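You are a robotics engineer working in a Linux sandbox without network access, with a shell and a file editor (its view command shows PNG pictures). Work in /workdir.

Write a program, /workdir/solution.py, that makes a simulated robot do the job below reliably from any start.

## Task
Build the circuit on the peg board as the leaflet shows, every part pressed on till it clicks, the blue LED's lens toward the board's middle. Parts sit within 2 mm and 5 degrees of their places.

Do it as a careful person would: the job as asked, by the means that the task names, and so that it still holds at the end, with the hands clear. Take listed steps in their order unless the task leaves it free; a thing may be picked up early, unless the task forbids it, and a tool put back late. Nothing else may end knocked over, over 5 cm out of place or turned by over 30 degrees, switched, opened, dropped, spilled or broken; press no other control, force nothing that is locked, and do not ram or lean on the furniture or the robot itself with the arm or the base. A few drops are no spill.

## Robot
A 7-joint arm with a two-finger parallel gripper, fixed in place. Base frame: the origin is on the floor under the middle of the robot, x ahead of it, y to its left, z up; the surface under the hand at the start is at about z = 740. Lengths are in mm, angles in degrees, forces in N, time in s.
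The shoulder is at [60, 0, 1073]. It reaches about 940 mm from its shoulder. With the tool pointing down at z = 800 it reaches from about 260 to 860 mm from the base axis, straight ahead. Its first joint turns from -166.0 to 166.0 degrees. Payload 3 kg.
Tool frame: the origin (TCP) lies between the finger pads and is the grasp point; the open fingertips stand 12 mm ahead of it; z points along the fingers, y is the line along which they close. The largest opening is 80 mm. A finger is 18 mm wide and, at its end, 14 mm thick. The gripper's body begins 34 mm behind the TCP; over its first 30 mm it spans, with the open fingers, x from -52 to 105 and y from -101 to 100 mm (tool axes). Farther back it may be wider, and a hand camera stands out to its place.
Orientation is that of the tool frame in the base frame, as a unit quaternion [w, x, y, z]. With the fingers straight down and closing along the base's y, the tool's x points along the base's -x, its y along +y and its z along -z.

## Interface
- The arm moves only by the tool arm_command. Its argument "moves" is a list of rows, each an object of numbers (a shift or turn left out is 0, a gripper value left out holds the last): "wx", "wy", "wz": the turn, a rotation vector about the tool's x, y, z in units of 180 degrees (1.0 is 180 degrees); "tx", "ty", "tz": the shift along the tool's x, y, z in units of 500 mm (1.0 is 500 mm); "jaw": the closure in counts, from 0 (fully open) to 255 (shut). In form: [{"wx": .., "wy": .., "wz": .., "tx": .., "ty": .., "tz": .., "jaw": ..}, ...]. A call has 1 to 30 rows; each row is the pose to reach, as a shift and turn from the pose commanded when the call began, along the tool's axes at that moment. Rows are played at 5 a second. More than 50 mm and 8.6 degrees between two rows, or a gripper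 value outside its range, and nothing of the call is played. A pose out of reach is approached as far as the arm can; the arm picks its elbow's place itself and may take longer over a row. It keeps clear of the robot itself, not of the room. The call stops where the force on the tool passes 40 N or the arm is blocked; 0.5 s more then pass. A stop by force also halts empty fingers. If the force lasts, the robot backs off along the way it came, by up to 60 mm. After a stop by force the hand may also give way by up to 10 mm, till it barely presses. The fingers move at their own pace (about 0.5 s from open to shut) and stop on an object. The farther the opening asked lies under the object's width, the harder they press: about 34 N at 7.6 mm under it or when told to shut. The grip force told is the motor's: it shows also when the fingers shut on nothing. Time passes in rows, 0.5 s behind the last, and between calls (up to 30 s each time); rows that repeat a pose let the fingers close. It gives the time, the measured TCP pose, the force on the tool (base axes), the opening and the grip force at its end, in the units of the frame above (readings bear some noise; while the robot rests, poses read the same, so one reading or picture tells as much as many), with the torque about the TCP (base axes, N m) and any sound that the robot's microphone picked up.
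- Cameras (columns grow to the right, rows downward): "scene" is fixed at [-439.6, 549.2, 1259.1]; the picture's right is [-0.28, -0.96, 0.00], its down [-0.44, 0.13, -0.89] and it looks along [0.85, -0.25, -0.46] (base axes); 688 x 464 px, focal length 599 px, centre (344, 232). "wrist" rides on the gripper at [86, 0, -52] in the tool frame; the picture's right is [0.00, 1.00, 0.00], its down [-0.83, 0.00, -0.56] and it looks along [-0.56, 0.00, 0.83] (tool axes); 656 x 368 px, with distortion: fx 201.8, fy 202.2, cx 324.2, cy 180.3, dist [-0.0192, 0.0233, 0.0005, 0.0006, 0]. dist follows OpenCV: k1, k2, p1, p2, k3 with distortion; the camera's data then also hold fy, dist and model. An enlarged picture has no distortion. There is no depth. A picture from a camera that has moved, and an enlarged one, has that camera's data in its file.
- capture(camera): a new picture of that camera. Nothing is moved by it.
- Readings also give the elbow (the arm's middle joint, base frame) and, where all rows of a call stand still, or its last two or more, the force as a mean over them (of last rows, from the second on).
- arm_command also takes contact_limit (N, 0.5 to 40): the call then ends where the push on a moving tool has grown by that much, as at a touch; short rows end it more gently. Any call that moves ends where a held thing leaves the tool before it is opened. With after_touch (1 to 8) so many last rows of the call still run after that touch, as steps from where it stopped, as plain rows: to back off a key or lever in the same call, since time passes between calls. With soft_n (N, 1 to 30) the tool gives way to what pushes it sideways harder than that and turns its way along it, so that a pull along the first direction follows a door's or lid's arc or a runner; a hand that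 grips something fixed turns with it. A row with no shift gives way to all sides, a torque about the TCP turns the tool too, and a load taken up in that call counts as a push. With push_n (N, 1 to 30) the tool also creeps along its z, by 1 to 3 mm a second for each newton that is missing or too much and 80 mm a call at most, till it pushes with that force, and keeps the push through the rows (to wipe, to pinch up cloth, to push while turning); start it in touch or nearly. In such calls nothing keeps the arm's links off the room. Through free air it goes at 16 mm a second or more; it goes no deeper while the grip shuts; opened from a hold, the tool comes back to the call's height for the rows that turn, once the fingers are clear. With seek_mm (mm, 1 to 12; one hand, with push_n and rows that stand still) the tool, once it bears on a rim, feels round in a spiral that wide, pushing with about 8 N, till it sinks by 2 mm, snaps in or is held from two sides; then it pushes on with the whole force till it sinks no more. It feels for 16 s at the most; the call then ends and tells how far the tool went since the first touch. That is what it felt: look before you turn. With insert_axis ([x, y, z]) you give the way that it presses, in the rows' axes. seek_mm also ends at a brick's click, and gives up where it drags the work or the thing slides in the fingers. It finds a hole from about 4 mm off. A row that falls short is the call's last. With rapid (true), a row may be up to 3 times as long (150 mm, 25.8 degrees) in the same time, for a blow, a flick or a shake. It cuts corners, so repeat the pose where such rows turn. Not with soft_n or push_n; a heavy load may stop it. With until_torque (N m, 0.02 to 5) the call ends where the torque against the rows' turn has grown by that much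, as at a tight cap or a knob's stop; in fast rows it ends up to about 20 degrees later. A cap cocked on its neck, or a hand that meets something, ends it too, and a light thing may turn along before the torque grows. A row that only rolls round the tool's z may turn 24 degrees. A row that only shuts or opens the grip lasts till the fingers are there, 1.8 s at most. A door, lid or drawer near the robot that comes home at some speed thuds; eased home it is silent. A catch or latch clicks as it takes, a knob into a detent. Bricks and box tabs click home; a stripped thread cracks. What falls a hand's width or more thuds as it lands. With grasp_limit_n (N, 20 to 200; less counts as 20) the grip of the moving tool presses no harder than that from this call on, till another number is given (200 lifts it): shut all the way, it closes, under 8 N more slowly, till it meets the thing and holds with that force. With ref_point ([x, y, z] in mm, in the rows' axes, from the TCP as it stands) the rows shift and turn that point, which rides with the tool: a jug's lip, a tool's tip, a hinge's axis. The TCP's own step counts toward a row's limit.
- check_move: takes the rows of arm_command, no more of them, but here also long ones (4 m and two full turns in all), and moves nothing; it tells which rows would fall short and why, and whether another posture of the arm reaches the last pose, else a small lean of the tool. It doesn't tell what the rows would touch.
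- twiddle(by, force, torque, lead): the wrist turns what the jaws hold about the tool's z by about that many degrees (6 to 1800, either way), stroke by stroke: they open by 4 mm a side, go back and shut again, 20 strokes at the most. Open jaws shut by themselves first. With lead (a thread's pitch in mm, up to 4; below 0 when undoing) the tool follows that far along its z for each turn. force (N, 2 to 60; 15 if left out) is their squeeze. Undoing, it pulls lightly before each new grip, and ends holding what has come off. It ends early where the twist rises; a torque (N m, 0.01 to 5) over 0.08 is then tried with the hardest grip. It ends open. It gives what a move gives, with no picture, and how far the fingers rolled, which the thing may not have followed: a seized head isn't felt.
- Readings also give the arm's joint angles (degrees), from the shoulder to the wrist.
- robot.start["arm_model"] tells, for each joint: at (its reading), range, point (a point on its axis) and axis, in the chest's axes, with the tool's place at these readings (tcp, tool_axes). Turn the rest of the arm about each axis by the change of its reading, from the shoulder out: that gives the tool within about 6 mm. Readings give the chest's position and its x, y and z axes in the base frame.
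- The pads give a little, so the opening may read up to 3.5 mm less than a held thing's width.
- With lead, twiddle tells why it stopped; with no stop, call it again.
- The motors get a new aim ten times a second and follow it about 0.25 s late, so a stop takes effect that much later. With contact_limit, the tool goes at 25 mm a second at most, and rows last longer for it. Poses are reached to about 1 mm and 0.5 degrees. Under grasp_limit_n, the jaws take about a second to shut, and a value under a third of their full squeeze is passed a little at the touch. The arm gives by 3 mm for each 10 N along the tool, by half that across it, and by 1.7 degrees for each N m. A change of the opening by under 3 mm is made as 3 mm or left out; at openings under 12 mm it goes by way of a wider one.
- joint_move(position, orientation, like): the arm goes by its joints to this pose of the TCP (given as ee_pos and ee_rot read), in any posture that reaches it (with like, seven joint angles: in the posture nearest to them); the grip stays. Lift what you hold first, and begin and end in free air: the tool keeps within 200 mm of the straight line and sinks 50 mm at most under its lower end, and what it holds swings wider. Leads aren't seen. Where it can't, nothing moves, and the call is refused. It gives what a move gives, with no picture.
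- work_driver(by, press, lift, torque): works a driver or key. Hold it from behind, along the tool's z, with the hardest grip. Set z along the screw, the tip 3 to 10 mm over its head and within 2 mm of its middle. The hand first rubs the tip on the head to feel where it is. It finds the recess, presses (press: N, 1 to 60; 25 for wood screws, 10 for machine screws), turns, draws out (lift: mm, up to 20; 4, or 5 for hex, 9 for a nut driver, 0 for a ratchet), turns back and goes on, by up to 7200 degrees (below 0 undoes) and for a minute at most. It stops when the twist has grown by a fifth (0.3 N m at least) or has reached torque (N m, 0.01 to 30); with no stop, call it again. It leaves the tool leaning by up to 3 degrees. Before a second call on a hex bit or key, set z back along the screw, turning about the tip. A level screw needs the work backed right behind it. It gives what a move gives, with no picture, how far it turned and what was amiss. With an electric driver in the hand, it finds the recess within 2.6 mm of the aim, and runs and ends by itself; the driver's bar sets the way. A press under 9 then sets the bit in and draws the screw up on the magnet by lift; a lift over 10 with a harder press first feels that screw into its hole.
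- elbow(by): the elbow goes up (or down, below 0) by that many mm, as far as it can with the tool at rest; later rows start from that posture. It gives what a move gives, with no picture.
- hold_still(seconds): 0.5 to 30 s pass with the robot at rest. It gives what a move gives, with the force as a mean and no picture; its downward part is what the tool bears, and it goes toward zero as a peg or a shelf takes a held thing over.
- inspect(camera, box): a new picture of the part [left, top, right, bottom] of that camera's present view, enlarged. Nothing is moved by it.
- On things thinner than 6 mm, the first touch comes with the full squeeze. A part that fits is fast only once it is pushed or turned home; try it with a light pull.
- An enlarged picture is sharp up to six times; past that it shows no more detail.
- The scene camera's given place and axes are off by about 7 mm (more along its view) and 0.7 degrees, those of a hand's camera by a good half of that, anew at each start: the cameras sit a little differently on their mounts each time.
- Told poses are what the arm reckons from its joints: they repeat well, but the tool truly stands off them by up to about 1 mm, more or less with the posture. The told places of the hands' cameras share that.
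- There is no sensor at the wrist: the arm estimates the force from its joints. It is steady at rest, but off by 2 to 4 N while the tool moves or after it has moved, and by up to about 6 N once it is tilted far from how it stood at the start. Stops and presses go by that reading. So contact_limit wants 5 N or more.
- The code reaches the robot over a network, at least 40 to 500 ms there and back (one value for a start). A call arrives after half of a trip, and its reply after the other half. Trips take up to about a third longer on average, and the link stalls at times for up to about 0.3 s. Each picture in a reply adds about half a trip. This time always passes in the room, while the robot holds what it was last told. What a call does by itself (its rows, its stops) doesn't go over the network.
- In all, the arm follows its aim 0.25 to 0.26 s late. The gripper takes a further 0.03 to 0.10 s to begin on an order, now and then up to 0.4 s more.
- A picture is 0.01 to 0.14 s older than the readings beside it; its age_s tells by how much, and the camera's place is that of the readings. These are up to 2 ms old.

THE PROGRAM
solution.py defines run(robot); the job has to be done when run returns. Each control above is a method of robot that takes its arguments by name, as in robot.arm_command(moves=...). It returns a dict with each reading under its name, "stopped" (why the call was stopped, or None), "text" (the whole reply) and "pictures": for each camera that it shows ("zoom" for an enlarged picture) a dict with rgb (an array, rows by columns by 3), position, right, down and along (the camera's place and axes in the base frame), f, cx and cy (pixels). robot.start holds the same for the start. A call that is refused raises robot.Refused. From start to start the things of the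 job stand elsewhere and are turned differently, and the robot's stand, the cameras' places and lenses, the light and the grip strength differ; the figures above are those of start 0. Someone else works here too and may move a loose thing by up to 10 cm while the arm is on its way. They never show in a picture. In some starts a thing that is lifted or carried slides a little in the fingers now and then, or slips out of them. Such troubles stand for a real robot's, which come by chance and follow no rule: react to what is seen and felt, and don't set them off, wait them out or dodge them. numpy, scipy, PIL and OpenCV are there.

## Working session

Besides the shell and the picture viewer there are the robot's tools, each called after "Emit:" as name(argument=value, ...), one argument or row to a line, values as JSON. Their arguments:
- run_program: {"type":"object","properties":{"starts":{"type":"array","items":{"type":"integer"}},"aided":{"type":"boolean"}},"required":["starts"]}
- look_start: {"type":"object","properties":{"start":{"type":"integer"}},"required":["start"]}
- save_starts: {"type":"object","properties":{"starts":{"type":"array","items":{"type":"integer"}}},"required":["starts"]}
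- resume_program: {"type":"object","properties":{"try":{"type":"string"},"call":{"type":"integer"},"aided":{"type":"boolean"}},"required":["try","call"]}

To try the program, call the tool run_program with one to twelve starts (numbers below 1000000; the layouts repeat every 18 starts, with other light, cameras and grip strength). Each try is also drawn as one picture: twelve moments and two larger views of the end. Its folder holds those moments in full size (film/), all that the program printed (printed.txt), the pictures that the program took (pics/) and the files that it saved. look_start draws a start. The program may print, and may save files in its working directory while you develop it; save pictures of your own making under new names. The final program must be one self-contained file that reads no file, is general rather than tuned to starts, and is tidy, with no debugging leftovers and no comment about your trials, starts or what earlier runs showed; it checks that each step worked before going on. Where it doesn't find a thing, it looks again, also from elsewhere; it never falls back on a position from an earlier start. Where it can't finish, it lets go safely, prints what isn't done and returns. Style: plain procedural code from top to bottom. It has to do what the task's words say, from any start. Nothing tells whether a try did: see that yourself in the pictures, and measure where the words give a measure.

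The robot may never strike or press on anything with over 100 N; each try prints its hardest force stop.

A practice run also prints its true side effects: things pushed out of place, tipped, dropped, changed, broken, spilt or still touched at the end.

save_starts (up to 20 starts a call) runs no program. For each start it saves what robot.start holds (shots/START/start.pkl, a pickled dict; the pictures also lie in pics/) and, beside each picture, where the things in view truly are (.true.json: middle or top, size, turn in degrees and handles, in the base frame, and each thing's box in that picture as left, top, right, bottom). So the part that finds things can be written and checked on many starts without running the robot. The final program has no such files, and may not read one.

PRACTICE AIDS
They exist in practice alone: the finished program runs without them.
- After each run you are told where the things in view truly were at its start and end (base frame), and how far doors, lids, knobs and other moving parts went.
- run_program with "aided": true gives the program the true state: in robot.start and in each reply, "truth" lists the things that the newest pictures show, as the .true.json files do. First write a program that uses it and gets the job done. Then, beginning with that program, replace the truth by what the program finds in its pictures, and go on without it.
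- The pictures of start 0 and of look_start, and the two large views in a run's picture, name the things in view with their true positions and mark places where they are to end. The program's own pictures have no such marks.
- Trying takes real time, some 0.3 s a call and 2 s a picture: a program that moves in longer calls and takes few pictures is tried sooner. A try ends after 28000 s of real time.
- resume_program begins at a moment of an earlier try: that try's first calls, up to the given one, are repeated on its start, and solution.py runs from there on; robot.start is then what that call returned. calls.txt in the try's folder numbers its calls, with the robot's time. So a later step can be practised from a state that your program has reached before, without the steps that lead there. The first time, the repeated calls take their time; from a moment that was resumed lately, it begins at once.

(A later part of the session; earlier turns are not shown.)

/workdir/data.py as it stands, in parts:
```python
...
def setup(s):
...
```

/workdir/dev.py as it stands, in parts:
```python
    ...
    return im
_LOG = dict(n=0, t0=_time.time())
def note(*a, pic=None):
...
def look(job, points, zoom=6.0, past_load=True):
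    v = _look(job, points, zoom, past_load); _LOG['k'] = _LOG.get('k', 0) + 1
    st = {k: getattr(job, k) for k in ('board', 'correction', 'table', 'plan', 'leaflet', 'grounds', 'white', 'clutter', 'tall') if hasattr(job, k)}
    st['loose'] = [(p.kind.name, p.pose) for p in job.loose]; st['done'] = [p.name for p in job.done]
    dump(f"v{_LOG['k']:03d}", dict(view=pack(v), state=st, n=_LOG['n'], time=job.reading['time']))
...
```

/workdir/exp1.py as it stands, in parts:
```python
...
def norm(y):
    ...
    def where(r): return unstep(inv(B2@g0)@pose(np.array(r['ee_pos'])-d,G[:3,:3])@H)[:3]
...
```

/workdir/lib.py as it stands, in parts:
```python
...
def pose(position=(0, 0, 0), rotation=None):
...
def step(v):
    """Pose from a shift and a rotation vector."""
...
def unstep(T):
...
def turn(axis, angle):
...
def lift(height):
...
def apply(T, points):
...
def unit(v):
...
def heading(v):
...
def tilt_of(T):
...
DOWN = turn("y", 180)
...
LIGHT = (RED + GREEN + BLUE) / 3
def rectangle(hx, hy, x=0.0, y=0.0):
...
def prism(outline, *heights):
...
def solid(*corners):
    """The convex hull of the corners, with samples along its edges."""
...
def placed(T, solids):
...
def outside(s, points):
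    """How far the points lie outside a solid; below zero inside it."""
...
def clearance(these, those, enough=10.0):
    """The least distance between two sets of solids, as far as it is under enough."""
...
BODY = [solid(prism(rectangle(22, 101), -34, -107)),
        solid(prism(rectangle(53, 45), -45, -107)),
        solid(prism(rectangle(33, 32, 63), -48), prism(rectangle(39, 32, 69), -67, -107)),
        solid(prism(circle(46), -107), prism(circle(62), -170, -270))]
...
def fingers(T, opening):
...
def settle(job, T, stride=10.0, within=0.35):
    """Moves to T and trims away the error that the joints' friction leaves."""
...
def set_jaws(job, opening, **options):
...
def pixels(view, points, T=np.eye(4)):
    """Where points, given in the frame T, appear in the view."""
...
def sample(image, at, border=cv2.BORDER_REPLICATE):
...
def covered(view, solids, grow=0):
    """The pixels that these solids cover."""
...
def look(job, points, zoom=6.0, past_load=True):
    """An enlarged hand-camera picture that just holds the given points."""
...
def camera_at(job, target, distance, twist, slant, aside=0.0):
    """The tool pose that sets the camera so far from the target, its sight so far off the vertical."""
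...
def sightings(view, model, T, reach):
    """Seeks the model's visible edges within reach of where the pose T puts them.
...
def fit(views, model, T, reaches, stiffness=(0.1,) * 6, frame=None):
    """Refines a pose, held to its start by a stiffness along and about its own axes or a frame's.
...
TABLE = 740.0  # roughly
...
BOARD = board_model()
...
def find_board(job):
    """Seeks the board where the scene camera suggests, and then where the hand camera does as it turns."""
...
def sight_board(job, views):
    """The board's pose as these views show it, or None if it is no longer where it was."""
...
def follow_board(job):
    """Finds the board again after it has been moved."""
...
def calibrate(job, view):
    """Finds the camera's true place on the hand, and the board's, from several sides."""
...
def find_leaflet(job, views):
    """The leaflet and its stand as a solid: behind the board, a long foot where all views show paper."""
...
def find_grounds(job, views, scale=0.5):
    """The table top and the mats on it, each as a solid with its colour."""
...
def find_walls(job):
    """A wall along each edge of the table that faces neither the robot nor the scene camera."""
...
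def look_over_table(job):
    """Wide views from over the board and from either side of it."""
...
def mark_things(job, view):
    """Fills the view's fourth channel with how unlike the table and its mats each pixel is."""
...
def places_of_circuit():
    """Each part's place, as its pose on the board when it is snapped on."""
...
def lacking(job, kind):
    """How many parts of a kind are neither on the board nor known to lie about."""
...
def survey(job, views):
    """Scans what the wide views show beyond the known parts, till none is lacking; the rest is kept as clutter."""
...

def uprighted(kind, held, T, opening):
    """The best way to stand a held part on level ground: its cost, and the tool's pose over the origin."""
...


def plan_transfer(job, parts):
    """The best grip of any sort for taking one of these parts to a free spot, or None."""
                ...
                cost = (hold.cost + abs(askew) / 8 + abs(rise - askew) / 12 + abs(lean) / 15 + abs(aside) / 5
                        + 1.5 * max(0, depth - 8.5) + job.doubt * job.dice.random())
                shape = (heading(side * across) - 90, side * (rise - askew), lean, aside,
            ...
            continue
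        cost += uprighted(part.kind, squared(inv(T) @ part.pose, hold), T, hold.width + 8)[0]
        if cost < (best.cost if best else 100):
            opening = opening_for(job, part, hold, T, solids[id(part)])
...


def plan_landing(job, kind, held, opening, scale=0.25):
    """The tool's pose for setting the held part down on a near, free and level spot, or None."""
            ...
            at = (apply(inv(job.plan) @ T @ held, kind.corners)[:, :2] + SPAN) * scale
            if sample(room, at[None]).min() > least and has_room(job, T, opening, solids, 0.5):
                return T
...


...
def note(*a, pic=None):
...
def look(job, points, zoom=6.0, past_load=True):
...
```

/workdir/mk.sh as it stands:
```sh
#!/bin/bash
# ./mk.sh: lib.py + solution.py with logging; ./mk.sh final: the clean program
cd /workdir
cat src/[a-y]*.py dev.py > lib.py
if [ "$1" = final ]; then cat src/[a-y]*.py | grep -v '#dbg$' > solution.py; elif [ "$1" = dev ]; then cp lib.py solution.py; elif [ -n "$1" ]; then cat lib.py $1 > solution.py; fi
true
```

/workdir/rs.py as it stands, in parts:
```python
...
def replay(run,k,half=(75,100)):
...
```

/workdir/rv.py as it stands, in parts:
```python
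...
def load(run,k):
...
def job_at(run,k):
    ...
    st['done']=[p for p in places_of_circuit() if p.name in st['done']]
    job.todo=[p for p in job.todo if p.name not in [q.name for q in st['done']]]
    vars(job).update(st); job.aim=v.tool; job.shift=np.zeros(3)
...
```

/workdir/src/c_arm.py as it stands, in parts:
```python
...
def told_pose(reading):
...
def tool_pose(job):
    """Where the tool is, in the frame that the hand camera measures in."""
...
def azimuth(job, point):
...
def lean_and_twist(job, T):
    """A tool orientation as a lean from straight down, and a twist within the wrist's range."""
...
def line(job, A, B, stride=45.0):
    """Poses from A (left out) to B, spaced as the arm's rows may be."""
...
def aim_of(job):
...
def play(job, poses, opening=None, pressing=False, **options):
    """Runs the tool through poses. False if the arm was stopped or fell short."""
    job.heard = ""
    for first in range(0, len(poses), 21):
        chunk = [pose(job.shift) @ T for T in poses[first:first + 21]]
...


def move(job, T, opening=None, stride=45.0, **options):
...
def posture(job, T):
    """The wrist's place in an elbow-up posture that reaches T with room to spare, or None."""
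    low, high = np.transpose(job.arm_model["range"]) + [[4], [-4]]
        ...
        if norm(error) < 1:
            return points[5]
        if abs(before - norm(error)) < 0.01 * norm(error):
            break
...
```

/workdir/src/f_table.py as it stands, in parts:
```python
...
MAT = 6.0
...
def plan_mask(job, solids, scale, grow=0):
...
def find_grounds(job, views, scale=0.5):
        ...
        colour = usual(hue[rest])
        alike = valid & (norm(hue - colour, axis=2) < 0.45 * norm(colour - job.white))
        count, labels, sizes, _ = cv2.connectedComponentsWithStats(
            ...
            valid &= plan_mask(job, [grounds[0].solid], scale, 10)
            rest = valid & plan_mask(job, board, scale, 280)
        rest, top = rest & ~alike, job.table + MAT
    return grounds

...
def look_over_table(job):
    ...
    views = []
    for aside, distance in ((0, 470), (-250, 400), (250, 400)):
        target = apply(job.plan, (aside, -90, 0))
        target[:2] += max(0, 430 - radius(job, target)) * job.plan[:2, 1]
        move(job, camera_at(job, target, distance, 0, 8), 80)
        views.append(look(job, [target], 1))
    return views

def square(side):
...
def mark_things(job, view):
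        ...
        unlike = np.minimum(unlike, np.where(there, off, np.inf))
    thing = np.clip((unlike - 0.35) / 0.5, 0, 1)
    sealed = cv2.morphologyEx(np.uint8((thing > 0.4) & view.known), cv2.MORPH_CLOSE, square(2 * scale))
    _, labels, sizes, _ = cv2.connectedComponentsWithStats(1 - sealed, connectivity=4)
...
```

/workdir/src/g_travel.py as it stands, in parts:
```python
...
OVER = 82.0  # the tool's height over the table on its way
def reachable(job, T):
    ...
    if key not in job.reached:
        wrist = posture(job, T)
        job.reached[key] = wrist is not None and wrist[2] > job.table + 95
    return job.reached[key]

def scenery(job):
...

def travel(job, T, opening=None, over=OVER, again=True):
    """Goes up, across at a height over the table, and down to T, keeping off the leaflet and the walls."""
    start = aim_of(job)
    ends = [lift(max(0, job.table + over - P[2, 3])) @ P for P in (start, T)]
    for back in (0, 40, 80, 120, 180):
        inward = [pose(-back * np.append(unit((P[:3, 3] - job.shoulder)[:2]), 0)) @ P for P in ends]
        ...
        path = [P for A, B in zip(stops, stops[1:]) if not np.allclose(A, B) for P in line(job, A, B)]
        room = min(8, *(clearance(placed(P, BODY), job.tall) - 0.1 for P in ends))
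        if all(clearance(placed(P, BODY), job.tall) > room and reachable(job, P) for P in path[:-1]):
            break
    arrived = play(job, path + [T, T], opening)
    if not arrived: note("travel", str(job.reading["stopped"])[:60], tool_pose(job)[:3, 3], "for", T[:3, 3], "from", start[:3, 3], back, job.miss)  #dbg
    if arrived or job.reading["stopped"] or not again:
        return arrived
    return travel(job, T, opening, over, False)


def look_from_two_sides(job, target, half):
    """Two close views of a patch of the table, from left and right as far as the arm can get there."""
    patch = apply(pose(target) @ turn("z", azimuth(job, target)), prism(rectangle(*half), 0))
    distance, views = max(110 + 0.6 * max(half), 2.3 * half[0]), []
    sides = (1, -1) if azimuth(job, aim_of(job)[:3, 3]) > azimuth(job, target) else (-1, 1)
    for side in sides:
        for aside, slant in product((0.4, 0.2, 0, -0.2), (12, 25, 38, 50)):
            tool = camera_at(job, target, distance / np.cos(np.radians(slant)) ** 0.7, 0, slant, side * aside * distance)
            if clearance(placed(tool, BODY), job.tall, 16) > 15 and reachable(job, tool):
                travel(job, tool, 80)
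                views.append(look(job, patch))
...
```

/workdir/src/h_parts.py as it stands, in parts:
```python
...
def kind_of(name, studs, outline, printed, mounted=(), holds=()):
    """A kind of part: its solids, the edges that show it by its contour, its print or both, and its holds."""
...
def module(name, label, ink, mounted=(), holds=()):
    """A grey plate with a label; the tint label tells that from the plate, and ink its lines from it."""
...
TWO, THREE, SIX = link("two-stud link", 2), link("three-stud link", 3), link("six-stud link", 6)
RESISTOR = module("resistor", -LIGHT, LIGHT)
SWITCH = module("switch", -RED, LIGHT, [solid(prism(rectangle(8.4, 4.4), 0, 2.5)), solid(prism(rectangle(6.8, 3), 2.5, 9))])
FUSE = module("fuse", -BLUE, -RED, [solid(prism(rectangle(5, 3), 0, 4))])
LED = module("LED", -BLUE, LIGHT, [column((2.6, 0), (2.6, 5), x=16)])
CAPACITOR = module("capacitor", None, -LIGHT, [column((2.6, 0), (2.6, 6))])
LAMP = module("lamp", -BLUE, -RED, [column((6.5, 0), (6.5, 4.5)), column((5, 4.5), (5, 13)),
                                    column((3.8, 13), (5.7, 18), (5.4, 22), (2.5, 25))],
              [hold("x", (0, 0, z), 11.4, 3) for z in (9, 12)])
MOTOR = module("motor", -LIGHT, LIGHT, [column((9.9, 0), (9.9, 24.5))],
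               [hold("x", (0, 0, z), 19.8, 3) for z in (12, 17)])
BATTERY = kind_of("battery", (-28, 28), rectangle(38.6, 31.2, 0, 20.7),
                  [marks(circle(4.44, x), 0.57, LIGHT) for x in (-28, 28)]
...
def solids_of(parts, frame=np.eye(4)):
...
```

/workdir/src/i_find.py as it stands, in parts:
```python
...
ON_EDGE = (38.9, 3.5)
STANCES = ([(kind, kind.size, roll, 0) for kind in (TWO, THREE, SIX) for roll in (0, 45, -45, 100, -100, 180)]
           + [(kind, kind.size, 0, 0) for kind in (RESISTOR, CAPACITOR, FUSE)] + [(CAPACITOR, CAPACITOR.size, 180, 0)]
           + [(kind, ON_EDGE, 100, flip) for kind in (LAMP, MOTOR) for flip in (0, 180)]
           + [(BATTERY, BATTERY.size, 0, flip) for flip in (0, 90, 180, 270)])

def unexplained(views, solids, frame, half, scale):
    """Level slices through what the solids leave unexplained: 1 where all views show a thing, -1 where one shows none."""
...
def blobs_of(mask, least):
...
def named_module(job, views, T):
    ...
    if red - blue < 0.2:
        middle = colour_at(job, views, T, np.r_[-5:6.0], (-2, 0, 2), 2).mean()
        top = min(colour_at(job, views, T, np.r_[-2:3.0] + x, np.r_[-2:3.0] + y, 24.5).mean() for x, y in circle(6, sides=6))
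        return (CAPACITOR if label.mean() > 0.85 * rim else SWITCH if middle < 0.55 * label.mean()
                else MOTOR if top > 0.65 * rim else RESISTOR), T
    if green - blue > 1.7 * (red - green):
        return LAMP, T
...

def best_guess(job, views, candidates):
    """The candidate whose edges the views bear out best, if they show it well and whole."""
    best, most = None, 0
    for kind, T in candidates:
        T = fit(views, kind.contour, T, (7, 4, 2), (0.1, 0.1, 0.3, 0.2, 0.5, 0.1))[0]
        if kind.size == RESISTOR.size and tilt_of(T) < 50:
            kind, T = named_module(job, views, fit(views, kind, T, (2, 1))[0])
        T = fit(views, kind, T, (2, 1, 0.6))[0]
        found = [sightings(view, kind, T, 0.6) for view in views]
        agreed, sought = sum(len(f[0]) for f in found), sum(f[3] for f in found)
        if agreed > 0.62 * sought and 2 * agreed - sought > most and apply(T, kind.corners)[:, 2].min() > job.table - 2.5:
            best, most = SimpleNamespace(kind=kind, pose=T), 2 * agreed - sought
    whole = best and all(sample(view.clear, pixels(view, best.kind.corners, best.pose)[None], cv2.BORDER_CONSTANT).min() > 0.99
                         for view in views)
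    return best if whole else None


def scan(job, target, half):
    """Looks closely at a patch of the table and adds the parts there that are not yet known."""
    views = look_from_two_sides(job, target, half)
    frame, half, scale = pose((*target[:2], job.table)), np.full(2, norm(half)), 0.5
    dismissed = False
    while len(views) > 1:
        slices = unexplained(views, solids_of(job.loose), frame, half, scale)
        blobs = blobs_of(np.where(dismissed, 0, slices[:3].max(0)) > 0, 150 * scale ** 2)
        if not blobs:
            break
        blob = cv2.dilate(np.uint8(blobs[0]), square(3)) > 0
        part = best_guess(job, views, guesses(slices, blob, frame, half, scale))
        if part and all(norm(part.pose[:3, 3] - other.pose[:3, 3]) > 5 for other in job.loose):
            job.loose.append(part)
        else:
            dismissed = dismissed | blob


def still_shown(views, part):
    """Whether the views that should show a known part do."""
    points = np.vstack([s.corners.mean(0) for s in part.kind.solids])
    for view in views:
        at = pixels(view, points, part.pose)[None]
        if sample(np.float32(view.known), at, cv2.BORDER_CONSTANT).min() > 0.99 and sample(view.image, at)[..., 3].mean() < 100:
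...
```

```bash
cd /workdir && cp -r src src_v015 && python - <<'E'
import re
def sub(f,a,b,n=1):
    s=open('src/'+f).read(); assert s.count(a)>=1,(f,a); open('src/'+f,'w').write(s.replace(a,b) if n==0 else s.replace(a,b,n))
# arm
sub('c_arm.py','''    """The wrist's place in an elbow-up posture that reaches T with room to spare, or None."""''','''    """The height of the wrist's underside in an elbow-up posture that reaches T with room to spare, or None."""''')
sub('c_arm.py','return points[5]\n','return points[5, 2] + min(0, 90 * axes[5, 2]) - 52\n')
s=open('src/c_arm.py').read()
s+='''

def unwind(job):
    """The upper arm winds round as the tool goes about, and the elbow sags. High over the table, this undoes it."""
    joints, facing = job.reading["joint angles"], azimuth(job, job.aim[:3, 3])
    if abs(joints[2]) > 20:
        like = [facing, 0, 0, joints[3], 0, joints[5], facing - lean_and_twist(job, job.aim)[1]]
        job.reading = job.robot.joint_move(position=job.reading["ee_pos"], orientation=job.reading["ee_rot"],
                                           like=[float(angle) for angle in like])
        note("unwind", np.round(joints), np.round(job.reading["joint angles"]), job.reading["stopped"], unstep(inv(job.aim) @ told_pose(job.reading)))  #dbg
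        job.aim = told_pose(job.reading)
'''
open('src/c_arm.py','w').write(s)
sub('c_arm.py','''    job.heard = ""
''','')
# grounds
sub('f_table.py','< 0.45 * norm(colour - job.white))','< max(0.04, 0.45 * norm(colour - job.white)))')
sub('f_table.py','''            rest = valid & plan_mask(job, board, scale, 280)
        rest, top = rest & ~alike, job.table + MAT
''','''            rest = valid & plan_mask(job, board, scale, 280) & ~alike
        else:
            rest &= ~plan_mask(job, [grounds[-1].solid], scale, 4)
        top = job.table + MAT
''')
sub('f_table.py','''    for aside, distance in ((0, 470), (-250, 400), (250, 400)):
        target = apply(job.plan, (aside, -90, 0))
''','''    for aside, distance in ((0, 470), (-250, 400), (250, 400)):
        target = apply(job.plan, np.r_[(aside, -90) + min(job.doubt, 3) * job.dice.uniform(-20, 20, 2), 0])
''')
sub('f_table.py','''        views.append(look(job, [target], 1))
''','''        unwind(job)
        views.append(look(job, [target], 1))
''')
sub('f_table.py','''    thing = np.clip((unlike - 0.35) / 0.5, 0, 1)
    sealed =''','''    keep_things(view, np.clip((unlike - 0.35) / 0.5, 0, 1), scale)


def keep_things(view, thing, scale):
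    """Stores a map of things as the view's fourth channel, without specks and holes."""
    sealed =''')
# travel
sub('g_travel.py','''        wrist = posture(job, T)
        job.reached[key] = wrist is not None and wrist[2] > job.table + 95
''','''        job.reached[key] = (posture(job, T) or 0) > job.table + 70
''')
s=open('src/g_travel.py').read()
a=s.index('    for back in'); b=s.index('def look_from_two_sides')
s=s[:a]+'''    room = min(8, *(clearance(placed(P, BODY), job.tall) - 0.1 for P in ends))
    for back in (0, 40, 80, 120, 180):
        inward = [pose(-back * np.append(unit((P[:3, 3] - job.shoulder)[:2]), 0)) @ P for P in ends]
        stops = [start, ends[0], *inward, ends[1]]
        path = [P for A, B in zip(stops, stops[1:]) if not np.allclose(A, B) for P in line(job, A, B)]
        if all(clearance(placed(P, BODY), job.tall) > room and reachable(job, P) for P in path[:-1]):
            break
    arrived = play(job, path + [ends[1]] * 2, opening)
    if arrived and abs(job.reading["joint angles"][2]) > 30:
        j = job.reading["joint angles"]  #dbg
        job.reading = job.robot.elbow(by=300)
        note("elbow", np.round(j), np.round(job.reading["joint angles"]))  #dbg
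    arrived = arrived and (np.allclose(ends[1], T) or move(job, T))
    if not arrived: note("travel", str(job.reading["stopped"])[:60], tool_pose(job)[:3, 3], "for", T[:3, 3], "from", start[:3, 3], back, job.miss, np.round(job.reading["joint angles"]))  #dbg
    if arrived or job.reading["stopped"] or not again:
        return arrived
    return travel(job, T, opening, False)


'''+s[b:]
s=s.replace('def travel(job, T, opening=None, over=OVER, again=True)','def travel(job, T, opening=None, again=True)').replace('job.table + over - P','job.table + OVER - P')
open('src/g_travel.py','w').write(s)
# parts
sub('h_parts.py','''BATTERY = kind_of(''','''OVERTURNED = module("overturned module", None, -LIGHT)  # of whichever kind
BATTERY = kind_of(''')
# find
sub('i_find.py','''           + [(kind, kind.size, 0, 0) for kind in (RESISTOR, CAPACITOR, FUSE)] + [(CAPACITOR, CAPACITOR.size, 180, 0)]
           + [(kind, ON_EDGE, 100, flip) for kind in (LAMP, MOTOR) for flip in (0, 180)]
''','''           + [(kind, kind.size, 0, 0) for kind in (RESISTOR, CAPACITOR, FUSE)] + [(OVERTURNED, OVERTURNED.size, 180, 0)]
           + [(kind, ON_EDGE, roll, flip) for kind, roll in ((LAMP, 100), (MOTOR, 100), (OVERTURNED, 75)) for flip in (0, 180)]
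''')
sub('i_find.py','''        middle = colour_at(job, views, T, np.r_[-5:6.0], (-2, 0, 2), 2).mean()
''','')
sub('i_find.py','''        return (CAPACITOR if label.mean() > 0.85 * rim else SWITCH if middle < 0.55 * label.mean()
                else MOTOR if top > 0.65 * rim else RESISTOR), T
''','''        return (CAPACITOR if label.mean() > 0.86 * rim else SWITCH if label.mean() > 0.5 * rim
                else MOTOR if top > 0.52 * rim else RESISTOR), T
''')
s=open('src/i_find.py').read()
a=s.index('def best_guess'); b=s.index('def still_shown')
s=s[:a]+'''def best_guess(job, views, candidates):
    """The candidate whose edges the views bear out best, or None if they bear out none."""
    best, most = None, 0
    for kind, T in candidates:
        T = fit(views, kind.contour, T, (7, 4, 2), (0.1, 0.1, 0.3, 0.2, 0.5, 0.1))[0]
        if kind.size == RESISTOR.size and tilt_of(T) < 50:
            kind, T = named_module(job, views, fit(views, kind, T, (2, 1))[0])
        T = fit(views, kind, T, (2, 1, 0.6))[0]
        found = [sightings(view, kind, T, 0.6) for view in views]
        agreed, sought = sum(len(f[0]) for f in found), sum(f[3] for f in found)
        if agreed > 0.62 * sought and 2 * agreed - sought > most and apply(T, kind.corners)[:, 2].min() > job.table - 2.5:
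            best, most = SimpleNamespace(kind=kind, pose=T), 2 * agreed - sought
    return best


def whole_part(job, views, candidates):
    """The best of the candidates, or of the links that it may be a stretch of, if the views show all of it."""
    part = best_guess(job, views, candidates)
    if part and part.kind in (TWO, THREE):
        shifts = [(kind, x) for kind in (TWO, THREE, SIX) for x in kind.studs - part.kind.studs[0]
                  if abs(x) <= kind.studs[-1] - part.kind.studs[-1]]
        part = best_guess(job, views, [(kind, part.pose @ pose((x, 0, 0))) for kind, x in shifts])
    if part and all(sample(view.clear, pixels(view, part.kind.corners, part.pose)[None], cv2.BORDER_CONSTANT).min() > 0.99
                    for view in views):
        return part
    return None


def identify(job, views, frame, half, scale=0.5):
    """Adds the parts that the views show on a level patch and that are not yet known."""
    dismissed = False
    while len(views) > 1:
        slices = unexplained(views, solids_of(job.loose), frame, half, scale)
        blobs = blobs_of(np.where(dismissed, 0, slices[:3].max(0)) > 0, 150 * scale ** 2)
        if not blobs:
            break
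        blob = cv2.dilate(np.uint8(blobs[0]), square(3)) > 0
        part = whole_part(job, views, guesses(slices, blob, frame, half, scale))
        if part and all(norm(part.pose[:3, 3] - other.pose[:3, 3]) > 5 for other in job.loose):
            job.loose.append(part)
        else:
            dismissed = dismissed | blob


def scan(job, target, half):
    identify(job, look_from_two_sides(job, target, half), pose((*target[:2], job.table)), np.full(2, norm(half)))


'''+s[b:]
s+='''

def look_over_board(job):
    """Two views of the board from fixed perches, each with the board's pose in it; none if the board is lost."""
    for _ in range(2):
        views = []
        for perch in job.perches:
            travel(job, job.board @ perch, 80)
            views.append(look(job, apply(job.board, prism(rectangle(160, 118), 0, 25))))
            views[-1].board = sight_board(job, views[-1:])
        unwind(job)
        if all(view.board is not None for view in views):
            return views
        if not follow_board(job):
            break
    return []


def mark_changes(view, before):
    """Fills the view's fourth channel with how unlike an earlier view of the board each pixel is."""
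    corners = prism(rectangle(160, 118), 10)
    warp = cv2.getPerspectiveTransform(*(np.float32(pixels(v, corners, v.board)) for v in (before, view)))
    old = cv2.warpPerspective(np.dstack([before.image[..., :3], before.clear]), warp, view.clear.shape[::-1])
    view.known = (old[..., 3] > 0.99) & (view.clear > 0) & covered(view, placed(view.board, BOARD.solids), 8)
    new, old = (np.log(cv2.GaussianBlur(image[..., :3], (0, 0), 0.7) + 20) for image in (view.image, old))
    off = np.maximum(cv2.erode(old, square(3)) - new, new - cv2.dilate(old, square(3))).max(2)
    keep_things(view, np.clip((off - 0.06) / 0.2, 0, 1), view.f / (view.pose[2, 3] - view.board[2, 3]))
'''
open('src/i_find.py','w').write(s)
E
cat > src/j_plan.py <<'E'


# ---------------------------------------------------------------- planning grips

HOVER = 28.0  # how far short of a grip the tool stops to look


def obstacles(job, but=None):
    others = [part for part in job.loose if part is not but]
    return scenery(job) + (job.clutter if job.doubt < 3 else []) + solids_of(others) + solids_of(job.done, job.board)


def has_room(job, T, opening, solids, least=0.8):
    """Whether the hand can come to T along its fingers, and leave it upward, among the solids."""
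    return (all(clearance(fingers(P, opening) + placed(P, BODY), solids, least) >= least
                for P in (T, lift(9) @ T, T @ lift(-HOVER)))
            and clearance(placed(T, BODY), solids, 3) >= 3 and reachable(job, T) and reachable(job, lift(50) @ T))


def opening_for(job, part, hold, T, solids):
    """The widest handy opening with which the hand has room to take the part at T, or None."""
    own = solids_of([part])
    for spare in (9, 4.5):
        opening = min(80, hold.width + spare)
        if has_room(job, T, opening, solids) and clearance(fingers(T, opening) + placed(T, BODY), own, 1) > 0.7:
            closed = fingers(T, hold.width + 2.5)
            return opening if clearance(closed, own, 1) > -0.2 else None
    return None


def squared(held, hold):
    """A part's pose in the tool's frame once the pads have centred and squared it."""
    across, centre = held[:3, :3] @ hold.axis, apply(held, hold.centre)
    spin = np.degrees(np.cross(across, (0, np.sign(across[1]), 0)))
    return step(np.r_[centre * (1, 0, 1), spin]) @ pose(-centre) @ held


def twisting(job, *poses):
    return np.abs(np.diff([lean_and_twist(job, T)[1] for T in poses])).sum()


def distrust(job, T):
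    """An extra cost for tool poses like those that have failed."""
    return 4 * sum(norm(T[:3, 3] - F[:3, 3]) < 5 and norm(unstep(inv(F) @ T)[3:]) < 12 for F in job.failed)


def plan_direct(job, place):
    """A grip across a loose part that takes it straight to the place, or None."""
    options = []
    for part in [part for part in job.loose if part.kind is place.kind and tilt_of(part.pose) < 20]:
        roll = np.degrees(np.arcsin(part.pose[2, 1]))
        flips = (0,) if part.kind in (BATTERY, LED) else (0, 180)
        holds = [hold for hold in part.kind.holds if hold.cost < 1.5]
        for hold, side, flip, depth in product(holds, (90, -90), flips, (8.9, 9.6)):
            level = part.pose @ pose(hold.centre) @ turn("x", -roll * (abs(roll) < 5) * hold.axis[1])
            T = level @ turn("z", heading(hold.axis) + side) @ DOWN @ lift(-depth)
            seat = place.pose @ turn("z", flip)
            there = job.board @ seat @ inv(squared(inv(T) @ part.pose, hold))
            cost = 2 * hold.cost + 2 * (depth - 8.9) + twisting(job, aim_of(job), T, there) / 150 + distrust(job, T)
            cost += 0.1 * max(0, (inv(part.pose) @ T)[1, 0] * part.kind.middle)
            if distrust(job, T) < 8:
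                options.append(SimpleNamespace(part=part, kind=part.kind, hold=hold, tool=T, seat=seat, there=there, cost=cost))
    for grip in sorted(options, key=lambda grip: grip.cost):
        solids = obstacles(job, grip.part)
        grip.opening = opening_for(job, grip.part, grip.hold, grip.tool, solids)
        if grip.opening and has_room(job, grip.there, grip.hold.width + 5, solids):
            return grip
    return None


E
python - <<'E'
s=open('/workdir/src_v015/j_plan.py').read()
s=s[s.index('def uprighted'):]
s=s.replace(" + job.doubt * job.dice.random())",")")
s=s.replace("T, hold.width + 8)[0]\n","T, hold.width + 8)[0] + distrust(job, T)\n")
s=s.replace("if sample(room, at[None]).min() > least and has_room(job, T, opening, solids, 0.5):","if sample(room, at[None]).min() > least and not distrust(job, T) and has_room(job, T, opening, solids, 0.5):")
s+='''

def room_over(job, board, place):
    """How far the hand stays from the leaflet and the walls as it presses a part on at this place."""
    return clearance(placed(board @ place.pose @ lift(7) @ DOWN, BODY[:1]), job.tall, 20)


def plan_shift(job):
    """The least shift of the board that leaves the hand room over all open places, or None."""
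    others = [mat.solid for mat in job.grounds[1:]] + job.tall + solids_of(job.loose) + job.clutter
    for least, length in product((12, 5), (8, 16, 24, 32, 40)):
        for angle in sorted(range(-180, 180, 15), key=abs):
            shift = pose(apply(turn("z", angle), -length * job.plan[:3, 1]))
            board = placed(shift @ job.board, BOARD.solids)
            if (all(room_over(job, shift @ job.board, place) > least for place in job.todo) and clearance(board, others) > 1
                    and outside(job.grounds[0].solid, board[0].corners * (1, 1, 0) + (0, 0, job.table - 10)).max() < 15):
                return shift
    return None
'''
open('/workdir/src/j_plan.py','a').write(s)
E
python - <<'E'
import sys; sys.path.insert(0,'/workdir')
E
```

```text
(no output)
```

```bash
cd /workdir && cat > src/k_act.py <<'E'


# ---------------------------------------------------------------- handling the parts

LYING = (0.1, 0.1, 30, 30, 30, 0.1)  # the stiffness of a thing that can only slide on the table


def holding(job):
    return job.load.hold.width - 4.5 < job.reading["opening"] < job.load.hold.width + 3.5


def rise(job):
    """Draws the tool back along its fingers, and up to its height for travelling."""
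    start = aim_of(job)
    if start[2, 3] < job.table + OVER - 1:
        back = start if job.load else start @ lift(-HOVER)
        top = lift(max(0, job.table + OVER - back[2, 3])) @ back
        play(job, line(job, start, back, 10) + line(job, back, top, 20) + [top])


def let_go(job):
    set_jaws(job, min(80, max(job.reading["opening"], job.load.hold.width) + 6))
    job.load = None
    rise(job)


def on_board(job, part):
    return (np.abs(apply(inv(job.board), part.pose[:3, 3])[:2]) < (160, 118)).all()


def sight_part(job, part):
    """A loose part's pose as seen from close by, or None if it no longer lies there."""
    view = look(job, apply(part.pose, 1.25 * part.kind.corners))
    mark_things(job, view)
    for model in (part.kind, part.kind.print):
        T, share = fit([view], model, part.pose, (4, 2, 1, 0.6), LYING, np.eye(4))
        note("hover", round(share, 2), unstep(inv(part.pose) @ T)[[0, 1, 5]], pic=(view, model, T) if share < 0.7 else None)  #dbg
        if share > 0.5 and norm(T[:3, 3] - part.pose[:3, 3]) < 4:
            return T
    return part.pose if on_board(job, part) else None


def reach_in(job, T):
    """Brings the open fingers to T, minding what they touch. True if they got there."""
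    if settle(job, T @ lift(-14)) and move(job, T, stride=7, contact_limit=10):
        settle(job, T)
    if norm(tool_pose(job)[:3, 3] - T[:3, 3]) > 0.8: note("descent failed", str(job.reading["stopped"])[:30], unstep(inv(T) @ tool_pose(job)), job.miss, np.round(job.reading["joint angles"]))  #dbg
    return norm(tool_pose(job)[:3, 3] - T[:3, 3]) < 1.5


def pick(job, grip):
    """Takes the part as planned if it still lies there, and lifts it."""
    part = grip.part
    job.loose = [other for other in job.loose if other is not part]
    job.failed.append(grip.tool)
    T = sight_part(job, part) if travel(job, grip.tool @ lift(-HOVER), grip.opening) else None
    if T is None or not reach_in(job, T @ inv(part.pose) @ grip.tool):
        return False
    job.load, grip.held = grip, squared(inv(tool_pose(job)) @ T, grip.hold)
    set_jaws(job, 0, grasp_limit_n=60)
    note("gripped", job.reading["opening"], job.reading["gripper_force"], grip.held[:3, 3])  #dbg
    if holding(job):
        rise(job)
    if holding(job) and tool_pose(job)[2, 3] > job.table + OVER - 20:
        job.failed.pop()
        return True
    note("lift failed", job.reading["stopped"], job.reading["opening"])  #dbg
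    let_go(job)
    return False


def set_down(job):
    """Sets the held part down on a free spot, as upright as it can be, and looks how it lies. False if it got lost."""
    kind, held = job.load.kind, job.load.held
    for _ in range(3):
        T = plan_landing(job, kind, held, min(80, job.load.hold.width + 6))
        T = job.load.tool if T is None else T
        note("landing", (T @ held)[:3, 3], "tilt", round(tilt_of(T @ held)), "lean", round(180 - tilt_of(T)))  #dbg
        if travel(job, lift(14) @ T) or not holding(job):
            break
        job.failed.append(T)
    arrived = holding(job)
    if arrived:
        move(job, T, stride=3, contact_limit=8)
    note("set down", arrived, str(job.reading["stopped"])[:50], job.reading["opening"], unstep(inv(T) @ tool_pose(job))[:3], np.round(job.reading["joint angles"]))  #dbg
    let_go(job)
    if arrived:
        scan(job, np.r_[apply(T @ held, (0, kind.middle, 0))[:2], job.table + 10], np.full(2, max(kind.size) + 25))
    return arrived


def sight_load(job):
    """Measures how the part sits in the fingers. False if it has slid too far to be pressed on."""
    kind, held = job.load.kind, job.load.held
    view = look(job, apply(tool_pose(job) @ held, np.clip(1.3 * kind.corners, -55, 55)), past_load=False)

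    def tried(x, z, pitch, stiffness):
        start = view.tool @ pose((x, 0, z)) @ pose(held[:3, 3]) @ turn("y", pitch) @ pose(-held[:3, 3]) @ held
        return fit([view], kind.print, start, (3, 2, 1, 0.6), (0.1, 2, 1.5 * stiffness, 0.3, 5 * stiffness, 3), view.tool)

    T, share = tried(0, -0.5, 0, 1)
    if share < 0.8:
        slid = max((tried(*start, 0.3) for start in product((0, 3, -3, 6, -6), (-2, 2), (0, 6, -6))), key=lambda f: f[1])
        note("  slid?", round(share, 2), round(slid[1], 2))  #dbg
        T, share = slid if slid[1] > share + 0.1 else (T, share)
    now = inv(view.tool) @ T
    note("  in hand", round(share, 2), (now - held)[:3, 3], unstep(now @ inv(held))[3:], pic=(view, kind.print, T) if share < 0.8 else None)  #dbg
    if share < 0.55:
        return False
    _, _, _, roll, pitch, _ = unstep(now @ inv(held))
    centre = apply(now, job.load.hold.centre)
    job.load.held = pose(centre) @ turn("x", -roll) @ pose(-centre) @ now  # pressing squares it again
    return abs(pitch) < 4 and abs(roll) < 8


def press(job, T, force=31.0):
    """Presses straight down with the force from T, where the part would be home, and lets up. True if it snapped."""
    job.heard = ""
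    if not settle(job, lift(3.5) @ T):
        return False
    T, outward = lift(-3.5) @ aim_of(job), unit((T[:3, 3] - job.shoulder)[:2])

    def sunk(depths):
        """The arm leans outward as it presses, which aiming inward makes up for."""
        return [pose(np.r_[-0.22 * max(depth, 0) * outward, -depth]) @ T for depth in depths]

    depth, goal = -3.5, force / 3
    for _ in range(4):
        steps = [*np.arange(depth + 1, 1.5, 1.0), *np.arange(max(depth + 1.5, 2), goal, 1.5)]
        through = play(job, sunk(steps + [goal] * 3), pressing=True)
        missing = force - job.reading["ft_force"][2]
        note("press", round(goal, 1), job.heard, str(job.reading["stopped"])[:30], job.reading["ft_force"], (tool_pose(job) - T)[2, 3].round(1))  #dbg
        if "snap" in job.heard or missing < 3 or job.load and not holding(job):
            break
        depth, goal = (goal, min(19, goal + missing / 2)) if through else (0, goal)
    play(job, sunk([min(goal, 3), 0, 0] if through else [0, 0]), pressing=True)
    return "snap" in job.heard


def press_ends(job, kind, seat):
    """Presses a seated part on with a fingertip on each of its ends."""
    ways = [seat @ lift(12.5) @ turn("z", side) @ DOWN for side in (90, -90)]
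    T = min(ways, key=lambda T: twisting(job, aim_of(job), T))
    snapped = travel(job, lift(12) @ T, min(70, 2 * kind.studs[-1] - 14)) and press(job, T)
    rise(job)
    return snapped


def bring_over(job):
    """Brings the held part close over its place, following the board if that is moved. Gives the place's pose, or None."""
    for _ in range(3):
        T = job.board @ job.load.seat @ inv(job.load.held)
        if not has_room(job, lift(1.5) @ T, job.load.hold.width + 5, obstacles(job), 0):
            note("no room there")  #dbg
            return None
        if not (travel(job, lift(job.table + OVER - T[2, 3]) @ T) and holding(job)):
            return None
        high = sight_board(job, [look(job, [T[:3, 3]], 1)])
        if high is not None:
            T = high @ job.load.seat @ inv(job.load.held)
            if not (move(job, lift(9) @ T, stride=20) and holding(job)):
                note("lowering failed", str(job.reading["stopped"])[:40], job.miss)  #dbg
                return None
            low = sight_board(job, [look(job, [T[:3, 3]], 1)])
            if low is not None:
                return high @ step(unstep(inv(high) @ low) / 2) @ job.load.seat
        if not follow_board(job):
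            return None
    return None


def press_on(job):
    """Carries the held part to its place and presses it on. False if it is still loose, in the hand or not."""
    kind = job.load.kind
    for offset in (0, 1.2, -1.2):
        seat = bring_over(job)
        if seat is None or not sight_load(job):
            break
        T = seat @ inv(job.load.held) @ pose((offset, 0, 0))
        if kind is BATTERY:  # it cannot be held over its studs
            press(job, T, 7)
            let_go(job)
            if press_ends(job, kind, seat):
                return True
            job.loose.append(SimpleNamespace(kind=kind, pose=lift(1) @ seat))
            return False
        if press(job, T):
            note("  truth", (inv(tool_pose(job)) @ seat - job.load.held)[:3, 3])  #dbg
            let_go(job)
            return True
    rise(job)
    return False


def shift_board(job):
    """Draws the board clear of the leaflet, by a link that is fast on it."""
    shift = plan_shift(job)
    note("== shift board", shift if shift is None else shift[:3, 3])  #dbg
    links = [place for place in job.done if place.kind in (TWO, THREE, SIX) and shift is not None]
    for place, side in product(sorted(links, key=lambda place: norm(place.pose[:2, 3])), (0, 180)):
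        grip = place.pose @ turn("z", side) @ DOWN @ lift(-7.5)
        solids = scenery(job) + solids_of([other for other in job.done if other is not place], job.board)
        if has_room(job, job.board @ grip, 20, solids) and travel(job, lift(HOVER) @ job.board @ grip, 20):
            board = sight_board(job, [look(job, [job.board[:3, 3]], 1)])
            if board is None or not reach_in(job, board @ grip):
                return False
            set_jaws(job, 0)
            move(job, shift @ aim_of(job), stride=3, contact_limit=20)
            note("shifted", job.reading["stopped"], job.reading["ft_force"], job.reading["opening"])  #dbg
            job.board = pose((tool_pose(job) - board @ grip)[:3, 3] * (1, 1, 0)) @ job.board
            set_jaws(job, 20)
            rise(job)
            job.reference = look_over_board(job)
            return True
    return False
E
cat > src/y_job.py <<'E'


# ---------------------------------------------------------------- the job


def new_job(robot):
    start = robot.start
    model = {key: np.array(value) for key, value in start["arm_model"].items()}
    chest = np.array(start["chest position"])
    return SimpleNamespace(robot=robot, reading=start, aim=told_pose(start), shift=np.zeros(3), heard="",
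                           correction=np.eye(4), arm_model=model, chest=chest, shoulder=chest + (60, 0, 0),
                           table=TABLE, reached={}, loose=[], clutter=[], load=None, todo=places_of_circuit(), done=[],
                           failed=[], doubt=0, dice=np.random.default_rng(0))


def prepare(job):
    """Finds the board, calibrates the hand camera on it, and takes stock of the table."""
    for _ in range(3):
        found = find_board(job)
        if not found:
            return False
        job.board, view = found
        if calibrate(job, view):
            break
    else:
        return False
    facing = azimuth(job, job.board[:3, 3])
    job.plan = pose((*job.board[:2, 3], job.table)) @ turn("z", facing - 90)
    twist = (heading(job.board[:3, 1]) - facing + 60) % 180 - 60
    job.perches = [inv(job.board) @ camera_at(job, job.board[:3, 3], 265, twist, 12, aside) for aside in (60, -60)]
    take_stock(job)
    job.reference = look_over_board(job)
    return True


def take_stock(job):
    """Finds the leaflet, the mats and the loose parts on the table."""
    views = look_over_table(job)
    if sight_board(job, views[:1]) is None and follow_board(job):
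        views = look_over_table(job)
    job.leaflet = find_leaflet(job, views)
    job.grounds = find_grounds(job, views)
    job.tall = [job.leaflet] + find_walls(job)
    survey(job, views)
    if any(lacking(job, place.kind) < 0 for place in job.todo):
        note("excess", {p.kind.name: lacking(job, p.kind) for p in job.todo if lacking(job, p.kind)})  #dbg
        survey(job, views)
    note("stock", len(job.loose), "of", len(job.todo), "clutter", len(job.clutter), "grounds", len(job.grounds), "lacking", {p.kind.name: lacking(job, p.kind) for p in job.todo if lacking(job, p.kind)})  #dbg


def search_board(job):
    """Finds the parts that have fallen on the board since the last one was mounted."""
    job.loose = [part for part in job.loose if not on_board(job, part)]
    views = look_over_board(job)
    for view, before in zip(views, job.reference):
        mark_changes(view, before)
    for height in (4, 16) if views and job.reference else ():
        identify(job, views, job.board @ lift(height), (180, 140))
    note("searched board", [(p.kind.name, p.pose[:3, 3].round().tolist(), round(tilt_of(p.pose))) for p in job.loose if on_board(job, p)])  #dbg


def mount(job, place, grip):
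    """Fetches a part and presses it on at its place."""
    if not (pick(job, grip) and press_on(job)):
        note("not placed", job.load and job.reading["opening"], str(job.reading["stopped"])[:60], tool_pose(job)[:3, 3].round())  #dbg
        if job.load and holding(job):
            set_down(job)
        job.load = None
        return False
    views = look_over_board(job)
    if views: check_log(job, views, place.kind, grip.seat)  #dbg
    job.reference = views
    place.pose = grip.seat
    job.done.append(place)
    job.todo = [other for other in job.todo if other is not place]
    return True


def transfer(job, parts):
    """Lays one of these parts flat on a free spot. None if none of them can be gripped."""
    grip = plan_transfer(job, parts)
    if grip: note("== transfer", grip.kind.name, grip.part.pose[:3, 3].round(), "tilt", round(tilt_of(grip.part.pose)), grip.hold.axis, grip.hold.centre, grip.opening, "cost", round(grip.cost, 1), "lean", round(180 - tilt_of(grip.tool)))  #dbg
    return grip and pick(job, grip) and set_down(job)


def advance(job, places):
    """One step toward filling these places. False if it went wrong."""
    went = transfer(job, [part for part in job.loose if on_board(job, part)])
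    if went is not None:
        return went
    for place in places:
        grip = plan_direct(job, place)
        if grip:
            note("== direct", place.name, grip.part.pose[:3, 3].round(), grip.hold.centre[0], grip.opening)  #dbg
            return mount(job, place, grip)
    if min(room_over(job, job.board, place) for place in places) < 4 and shift_board(job):
        return True
    wanted = [part for part in job.loose if any(part.kind is place.kind for place in places)]
    in_the_way = [part for part in job.loose if part.kind is OVERTURNED or not any(part is other for other in wanted)
                  and (wanted or job.clutter) and clearance(solids_of([part]), solids_of(wanted) + job.clutter, 25) < 25]
    for parts in [[part] for part in wanted + in_the_way]:
        went = transfer(job, parts)
        if went is not None:
            return went
    note("== no plan", [place.name for place in places])  #dbg
    return False


def build(job):
    """Fills the places level by level; after a mishap it finds out again where everything is."""
    steps = 0
    while job.todo and steps < 14 and job.doubt < 8:
        steps, count = steps + 1, len(job.todo)
        if not advance(job, [place for place in job.todo if place.level == job.todo[0].level]):
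            job.doubt += 1
            rise(job)
        if len(job.todo) < count:
            steps, job.doubt = 0, 0
        elif any(lacking(job, place.kind) > 0 for place in job.todo) or job.doubt > 1:
            search_board(job)
            if any(lacking(job, place.kind) > 0 for place in job.todo) or job.doubt > 1:
                take_stock(job)


def run(robot):
    job = new_job(robot)
    if prepare(job):
        build(job)
    move(job, lift(150) @ aim_of(job), 80)
    print("Not done: " + ", ".join(place.name for place in job.todo) if job.todo else "The circuit is built.")
E
python - <<'E'
s=open('/workdir/dev.py').read()
s=s.replace("'clutter', 'tall')","'clutter', 'tall', 'perches', 'failed', 'doubt', 'shift')")
s=s.replace("st['done'] = [p.name for p in job.done]","st['done'] = [p.name for p in job.done]; st['seats'] = [p.pose for p in job.done]")
s+='''
def check_log(job, views, kind, seat):
    for v, b in zip(views, job.reference): mark_changes(v, b)
    T0 = views[-1].board @ seat
    T, share = fit(views, kind.print, T0, (2, 1, 0.6), (0.1, 0.1, 0.5, 3, 3, 0.1))
    grid = np.array([(x * kind.size[0], kind.middle + y * kind.size[1], 0) for x in np.r_[-.8:.81:.1] for y in (-.5, 0, .5)])
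    ch = [sample(v.image, pixels(v, grid, v.board @ seat)[None])[..., 3].mean() / 255 for v in views]
    other = [(((v.image[..., 3] > 128) & v.known & ~covered(v, placed(v.board @ seat, kind.solids), 6)).sum()) for v in views] if job.reference else None
    note("  check", round(share, 2), unstep(inv(T0) @ T)[[0, 1, 2, 5]], np.array(ch), other, np.round(job.reading["joint angles"][2]))
_identify = identify
def identify(job, views, frame, half, scale=0.5):
    n = len(job.loose); _identify(job, views, frame, half, scale)
    with open('scans.txt', 'a') as f: f.write(repr((_LOG['k'] - len(views) + 1, len(views), frame.round(3).tolist(), [float(h) for h in half], [(p.kind.name, round(tilt_of(p.pose))) for p in job.loose[n:]])) + '\\n')
'''
open('/workdir/dev.py','w').write(s)
s=open('/workdir/rv.py').read()
s=s.replace("    job.todo=[p","    for p in st['done']:\n        if 'seats' in st: p.pose=st['seats'][d['state']['done'].index(p.name)]\n    job.todo=[p")
open('/workdir/rv.py','w').write(s)
E
./mk.sh dev && python -c "import lib" && python rs.py 015_start2:13 015_start4:23 015_start4:25 015_start4:27 015_start9:23 && cat > t24.py <<'E'
from rv import *
import data,t15
for s in range(18):
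    job,W,d=data.setup(s); print(s,[(np.ptp(apply(inv(job.plan),g.solid.corners),axis=0)[:2].round().tolist(),g.colour.round(2).tolist()) for g in job.grounds][1:])
for run in ['015_start1','015_start2','015_start4','015_start6','015_start9','015_start15']:
    W,k=t15.wides(run); job,_=job_at(run,k+1); job.grounds=find_grounds(job,W)
    print(run,[(np.ptp(apply(inv(job.plan),g.solid.corners),axis=0)[:2].round().tolist()) for g in job.grounds])
E
python t24.py
```

```text
Traceback (most recent call last):
  File "/workdir/rs.py", line 27, in <module>
    run,k=a.split(':'); job,V,new=replay(run,int(k)); print(a,[(p.kind.name,p.pose[:3,3].round().tolist(),round(tilt_of(p.pose))) for p in new]); ims+=show(V,new)
                                  ~~~~~~^^^^^^^^^^^^
  File "/workdir/rs.py", line 14, in replay
    lib.scan(job,t,np.array(half,float))
    ~~~~~~~~^^^^^^^^^^^^^^^^^^^^^^^^^^^^
  File "/workdir/lib.py", line 998, in scan
    identify(job, look_from_two_sides(job, target, half), pose((*target[:2], job.table)), np.full(2, norm(half)))
    ~~~~~~~~^^^^^^^^^^^^^^^^^^^^^^^^^^^^^^^^^^^^^^^^^^^^^^^^^^^^^^^^^^^^^^^^^^^^^^^^^^^^^^^^^^^^^^^^^^^^^^^^^^^^^
  File "/workdir/lib.py", line 1624, in identify
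    with open('scans.txt', 'a') as f: f.write(repr((_LOG['k'] - len(views) + 1, len(views), frame.round(3).tolist(), [float(h) for h in half], [(p.kind.name, round(tilt_of(p.pose))) for p in job.loose[n:]])) + '\n')
                                                    ~~~~^^^^^
KeyError: 'k'
python3.13: can't open file '/workdir/t24.py': [Errno 2] No such file or directory
```

```bash
cd /workdir && sed -i "s/_LOG = dict(n=0, t0=_time.time())/_LOG = dict(n=0, k=0, t0=_time.time())/; s/    with open('scans.txt', 'a') as f: f.write/    if _LOG['k']: open('scans.txt', 'a').write/" dev.py && ./mk.sh dev && python rs.py 015_start2:13 015_start4:23 015_start4:25 015_start4:27 015_start9:23 ; cat > t24.py <<'E'
from rv import *
import data,t15
for s in range(18):
    job,W,d=data.setup(s); print(s,[(np.ptp(apply(inv(job.plan),g.solid.corners),axis=0)[:2].round().tolist()) for g in job.grounds])
for run in ['015_start1','015_start2','015_start4','015_start6','015_start9','015_start15']:
    W,k=t15.wides(run); job,_=job_at(run,k+1); job.grounds=find_grounds(job,W)
    print(run,[(np.ptp(apply(inv(job.plan),g.solid.corners),axis=0)[:2].round().tolist()) for g in job.grounds])
E
python t24.py
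```

```text
015_start2:13 [('capacitor', [731.0, 200.0, 755.0], 1), ('motor', [742.0, 316.0, 749.0], 1)]
015_start4:23 [('three-stud link', [180.0, 567.0, 755.0], 0), ('two-stud link', [249.0, 560.0, 755.0], 1), ('two-stud link', [118.0, 507.0, 755.0], 1), ('two-stud link', [148.0, 537.0, 755.0], 0)]
015_start4:25 [('six-stud link', [174.0, 634.0, 755.0], 0), ('three-stud link', [106.0, 640.0, 755.0], 2), ('three-stud link', [76.0, 610.0, 755.0], 1)]
015_start4:27 [('six-stud link', [204.0, 664.0, 755.0], 3)]
015_start9:23 [('six-stud link', [137.0, 667.0, 754.0], 0), ('three-stud link', [189.0, 689.0, 754.0], 0), ('three-stud link', [17.0, 620.0, 754.0], 3), ('three-stud link', [70.0, 674.0, 754.0], 1)]
0 [[1258.0, 614.0], [225.0, 321.0], [235.0, 292.0]]
1 [[1322.0, 760.0], [287.0, 361.0], [261.0, 311.0]]
2 [[1330.0, 696.0], [246.0, 335.0], [264.0, 313.0]]
3 [[1266.0, 670.0], [240.0, 331.0], [232.0, 289.0]]
4 [[1312.0, 710.0], [256.0, 341.0], [254.0, 294.0]]
5 [[1296.0, 664.0], [221.0, 321.0], [291.0, 330.0]]
6 [[1296.0, 696.0], [251.0, 336.0], [256.0, 306.0]]
7 [[1234.0, 646.0], [225.0, 321.0], [220.0, 278.0]]
8 [[1294.0, 692.0], [262.0, 344.0], [256.0, 306.0]]
9 [[1328.0, 706.0], [294.0, 363.0], [288.0, 328.0]]
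10 [[1254.0, 662.0], [227.0, 322.0], [229.0, 286.0]]
11 [[1354.0, 744.0], [268.0, 347.0], [307.0, 341.0]]
12 [[1348.0, 718.0], [273.0, 350.0], [236.0, 292.0]]
13 [[1264.0, 650.0], [225.0, 321.0], [237.0, 292.0]]
14 [[1302.0, 686.0], [253.0, 339.0], [259.0, 307.0]]
15 [[1254.0, 592.0], [235.0, 327.0], [254.0, 306.0]]
16 [[1306.0, 706.0], [245.0, 334.0], [233.0, 289.0]]
17 [[1276.0, 638.0], [256.0, 340.0], [229.0, 283.0]]
015_start1 [[1322.0, 706.0], [286.0, 360.0], [262.0, 314.0]]
015_start2 [[1326.0, 694.0], [244.0, 334.0], [262.0, 312.0]]
015_start4 [[1306.0, 714.0], [256.0, 340.0], [254.0, 306.0]]
015_start6 [[1298.0, 698.0], [251.0, 337.0], [257.0, 308.0]]
015_start9 [[1346.0, 702.0], [275.0, 351.0], [272.0, 318.0]]
015_start15 [[1314.0, 694.0], [262.0, 344.0], [277.0, 322.0]]
```

```bash
cd /workdir && cat > t25.py <<'E'
from rs import *
job,V,new=replay('015_start9',23)
p=new[1]
for kind,x in ((THREE,0),(SIX,42),(SIX,-42),(SIX,14),(SIX,-14)):
    T=p.pose@pose((x,0,0))
    T = fit(V, kind.contour, T, (7, 4, 2), (0.1, 0.1, 0.3, 0.2, 0.5, 0.1))[0]
    T = fit(V, kind, T, (2, 1, 0.6))[0]
    found = [sightings(view, kind, T, 0.6) for view in V]
    print(kind.name,x,[(len(f[0]),f[3]) for f in found],unstep(inv(p.pose)@T),apply(T,kind.corners)[:,2].min()-job.table)
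E
python t25.py
```

```text
three-stud link 0 [(134, 140), (133, 140)] [ 0.   -0.   -0.    0.01 -0.   -0.  ] 6.621680733960034
six-stud link 42 [(79, 275), (75, 265)] [33.16 -1.1  -2.39 -5.27  0.52 -0.35] 3.208252196824219
six-stud link -42 [(157, 222), (161, 161)] [-42.01  -0.95  -2.01  -2.62  -1.94   0.93] 2.1437268597076127
six-stud link 14 [(91, 302), (89, 241)] [ 3.92 -0.68 -1.72 -5.03 -0.59  0.25] 3.9125119377202964
six-stud link -14 [(207, 266), (154, 213)] [-13.98   0.16   0.01  -0.24  -0.05  -0.32] 6.617545888592645
```

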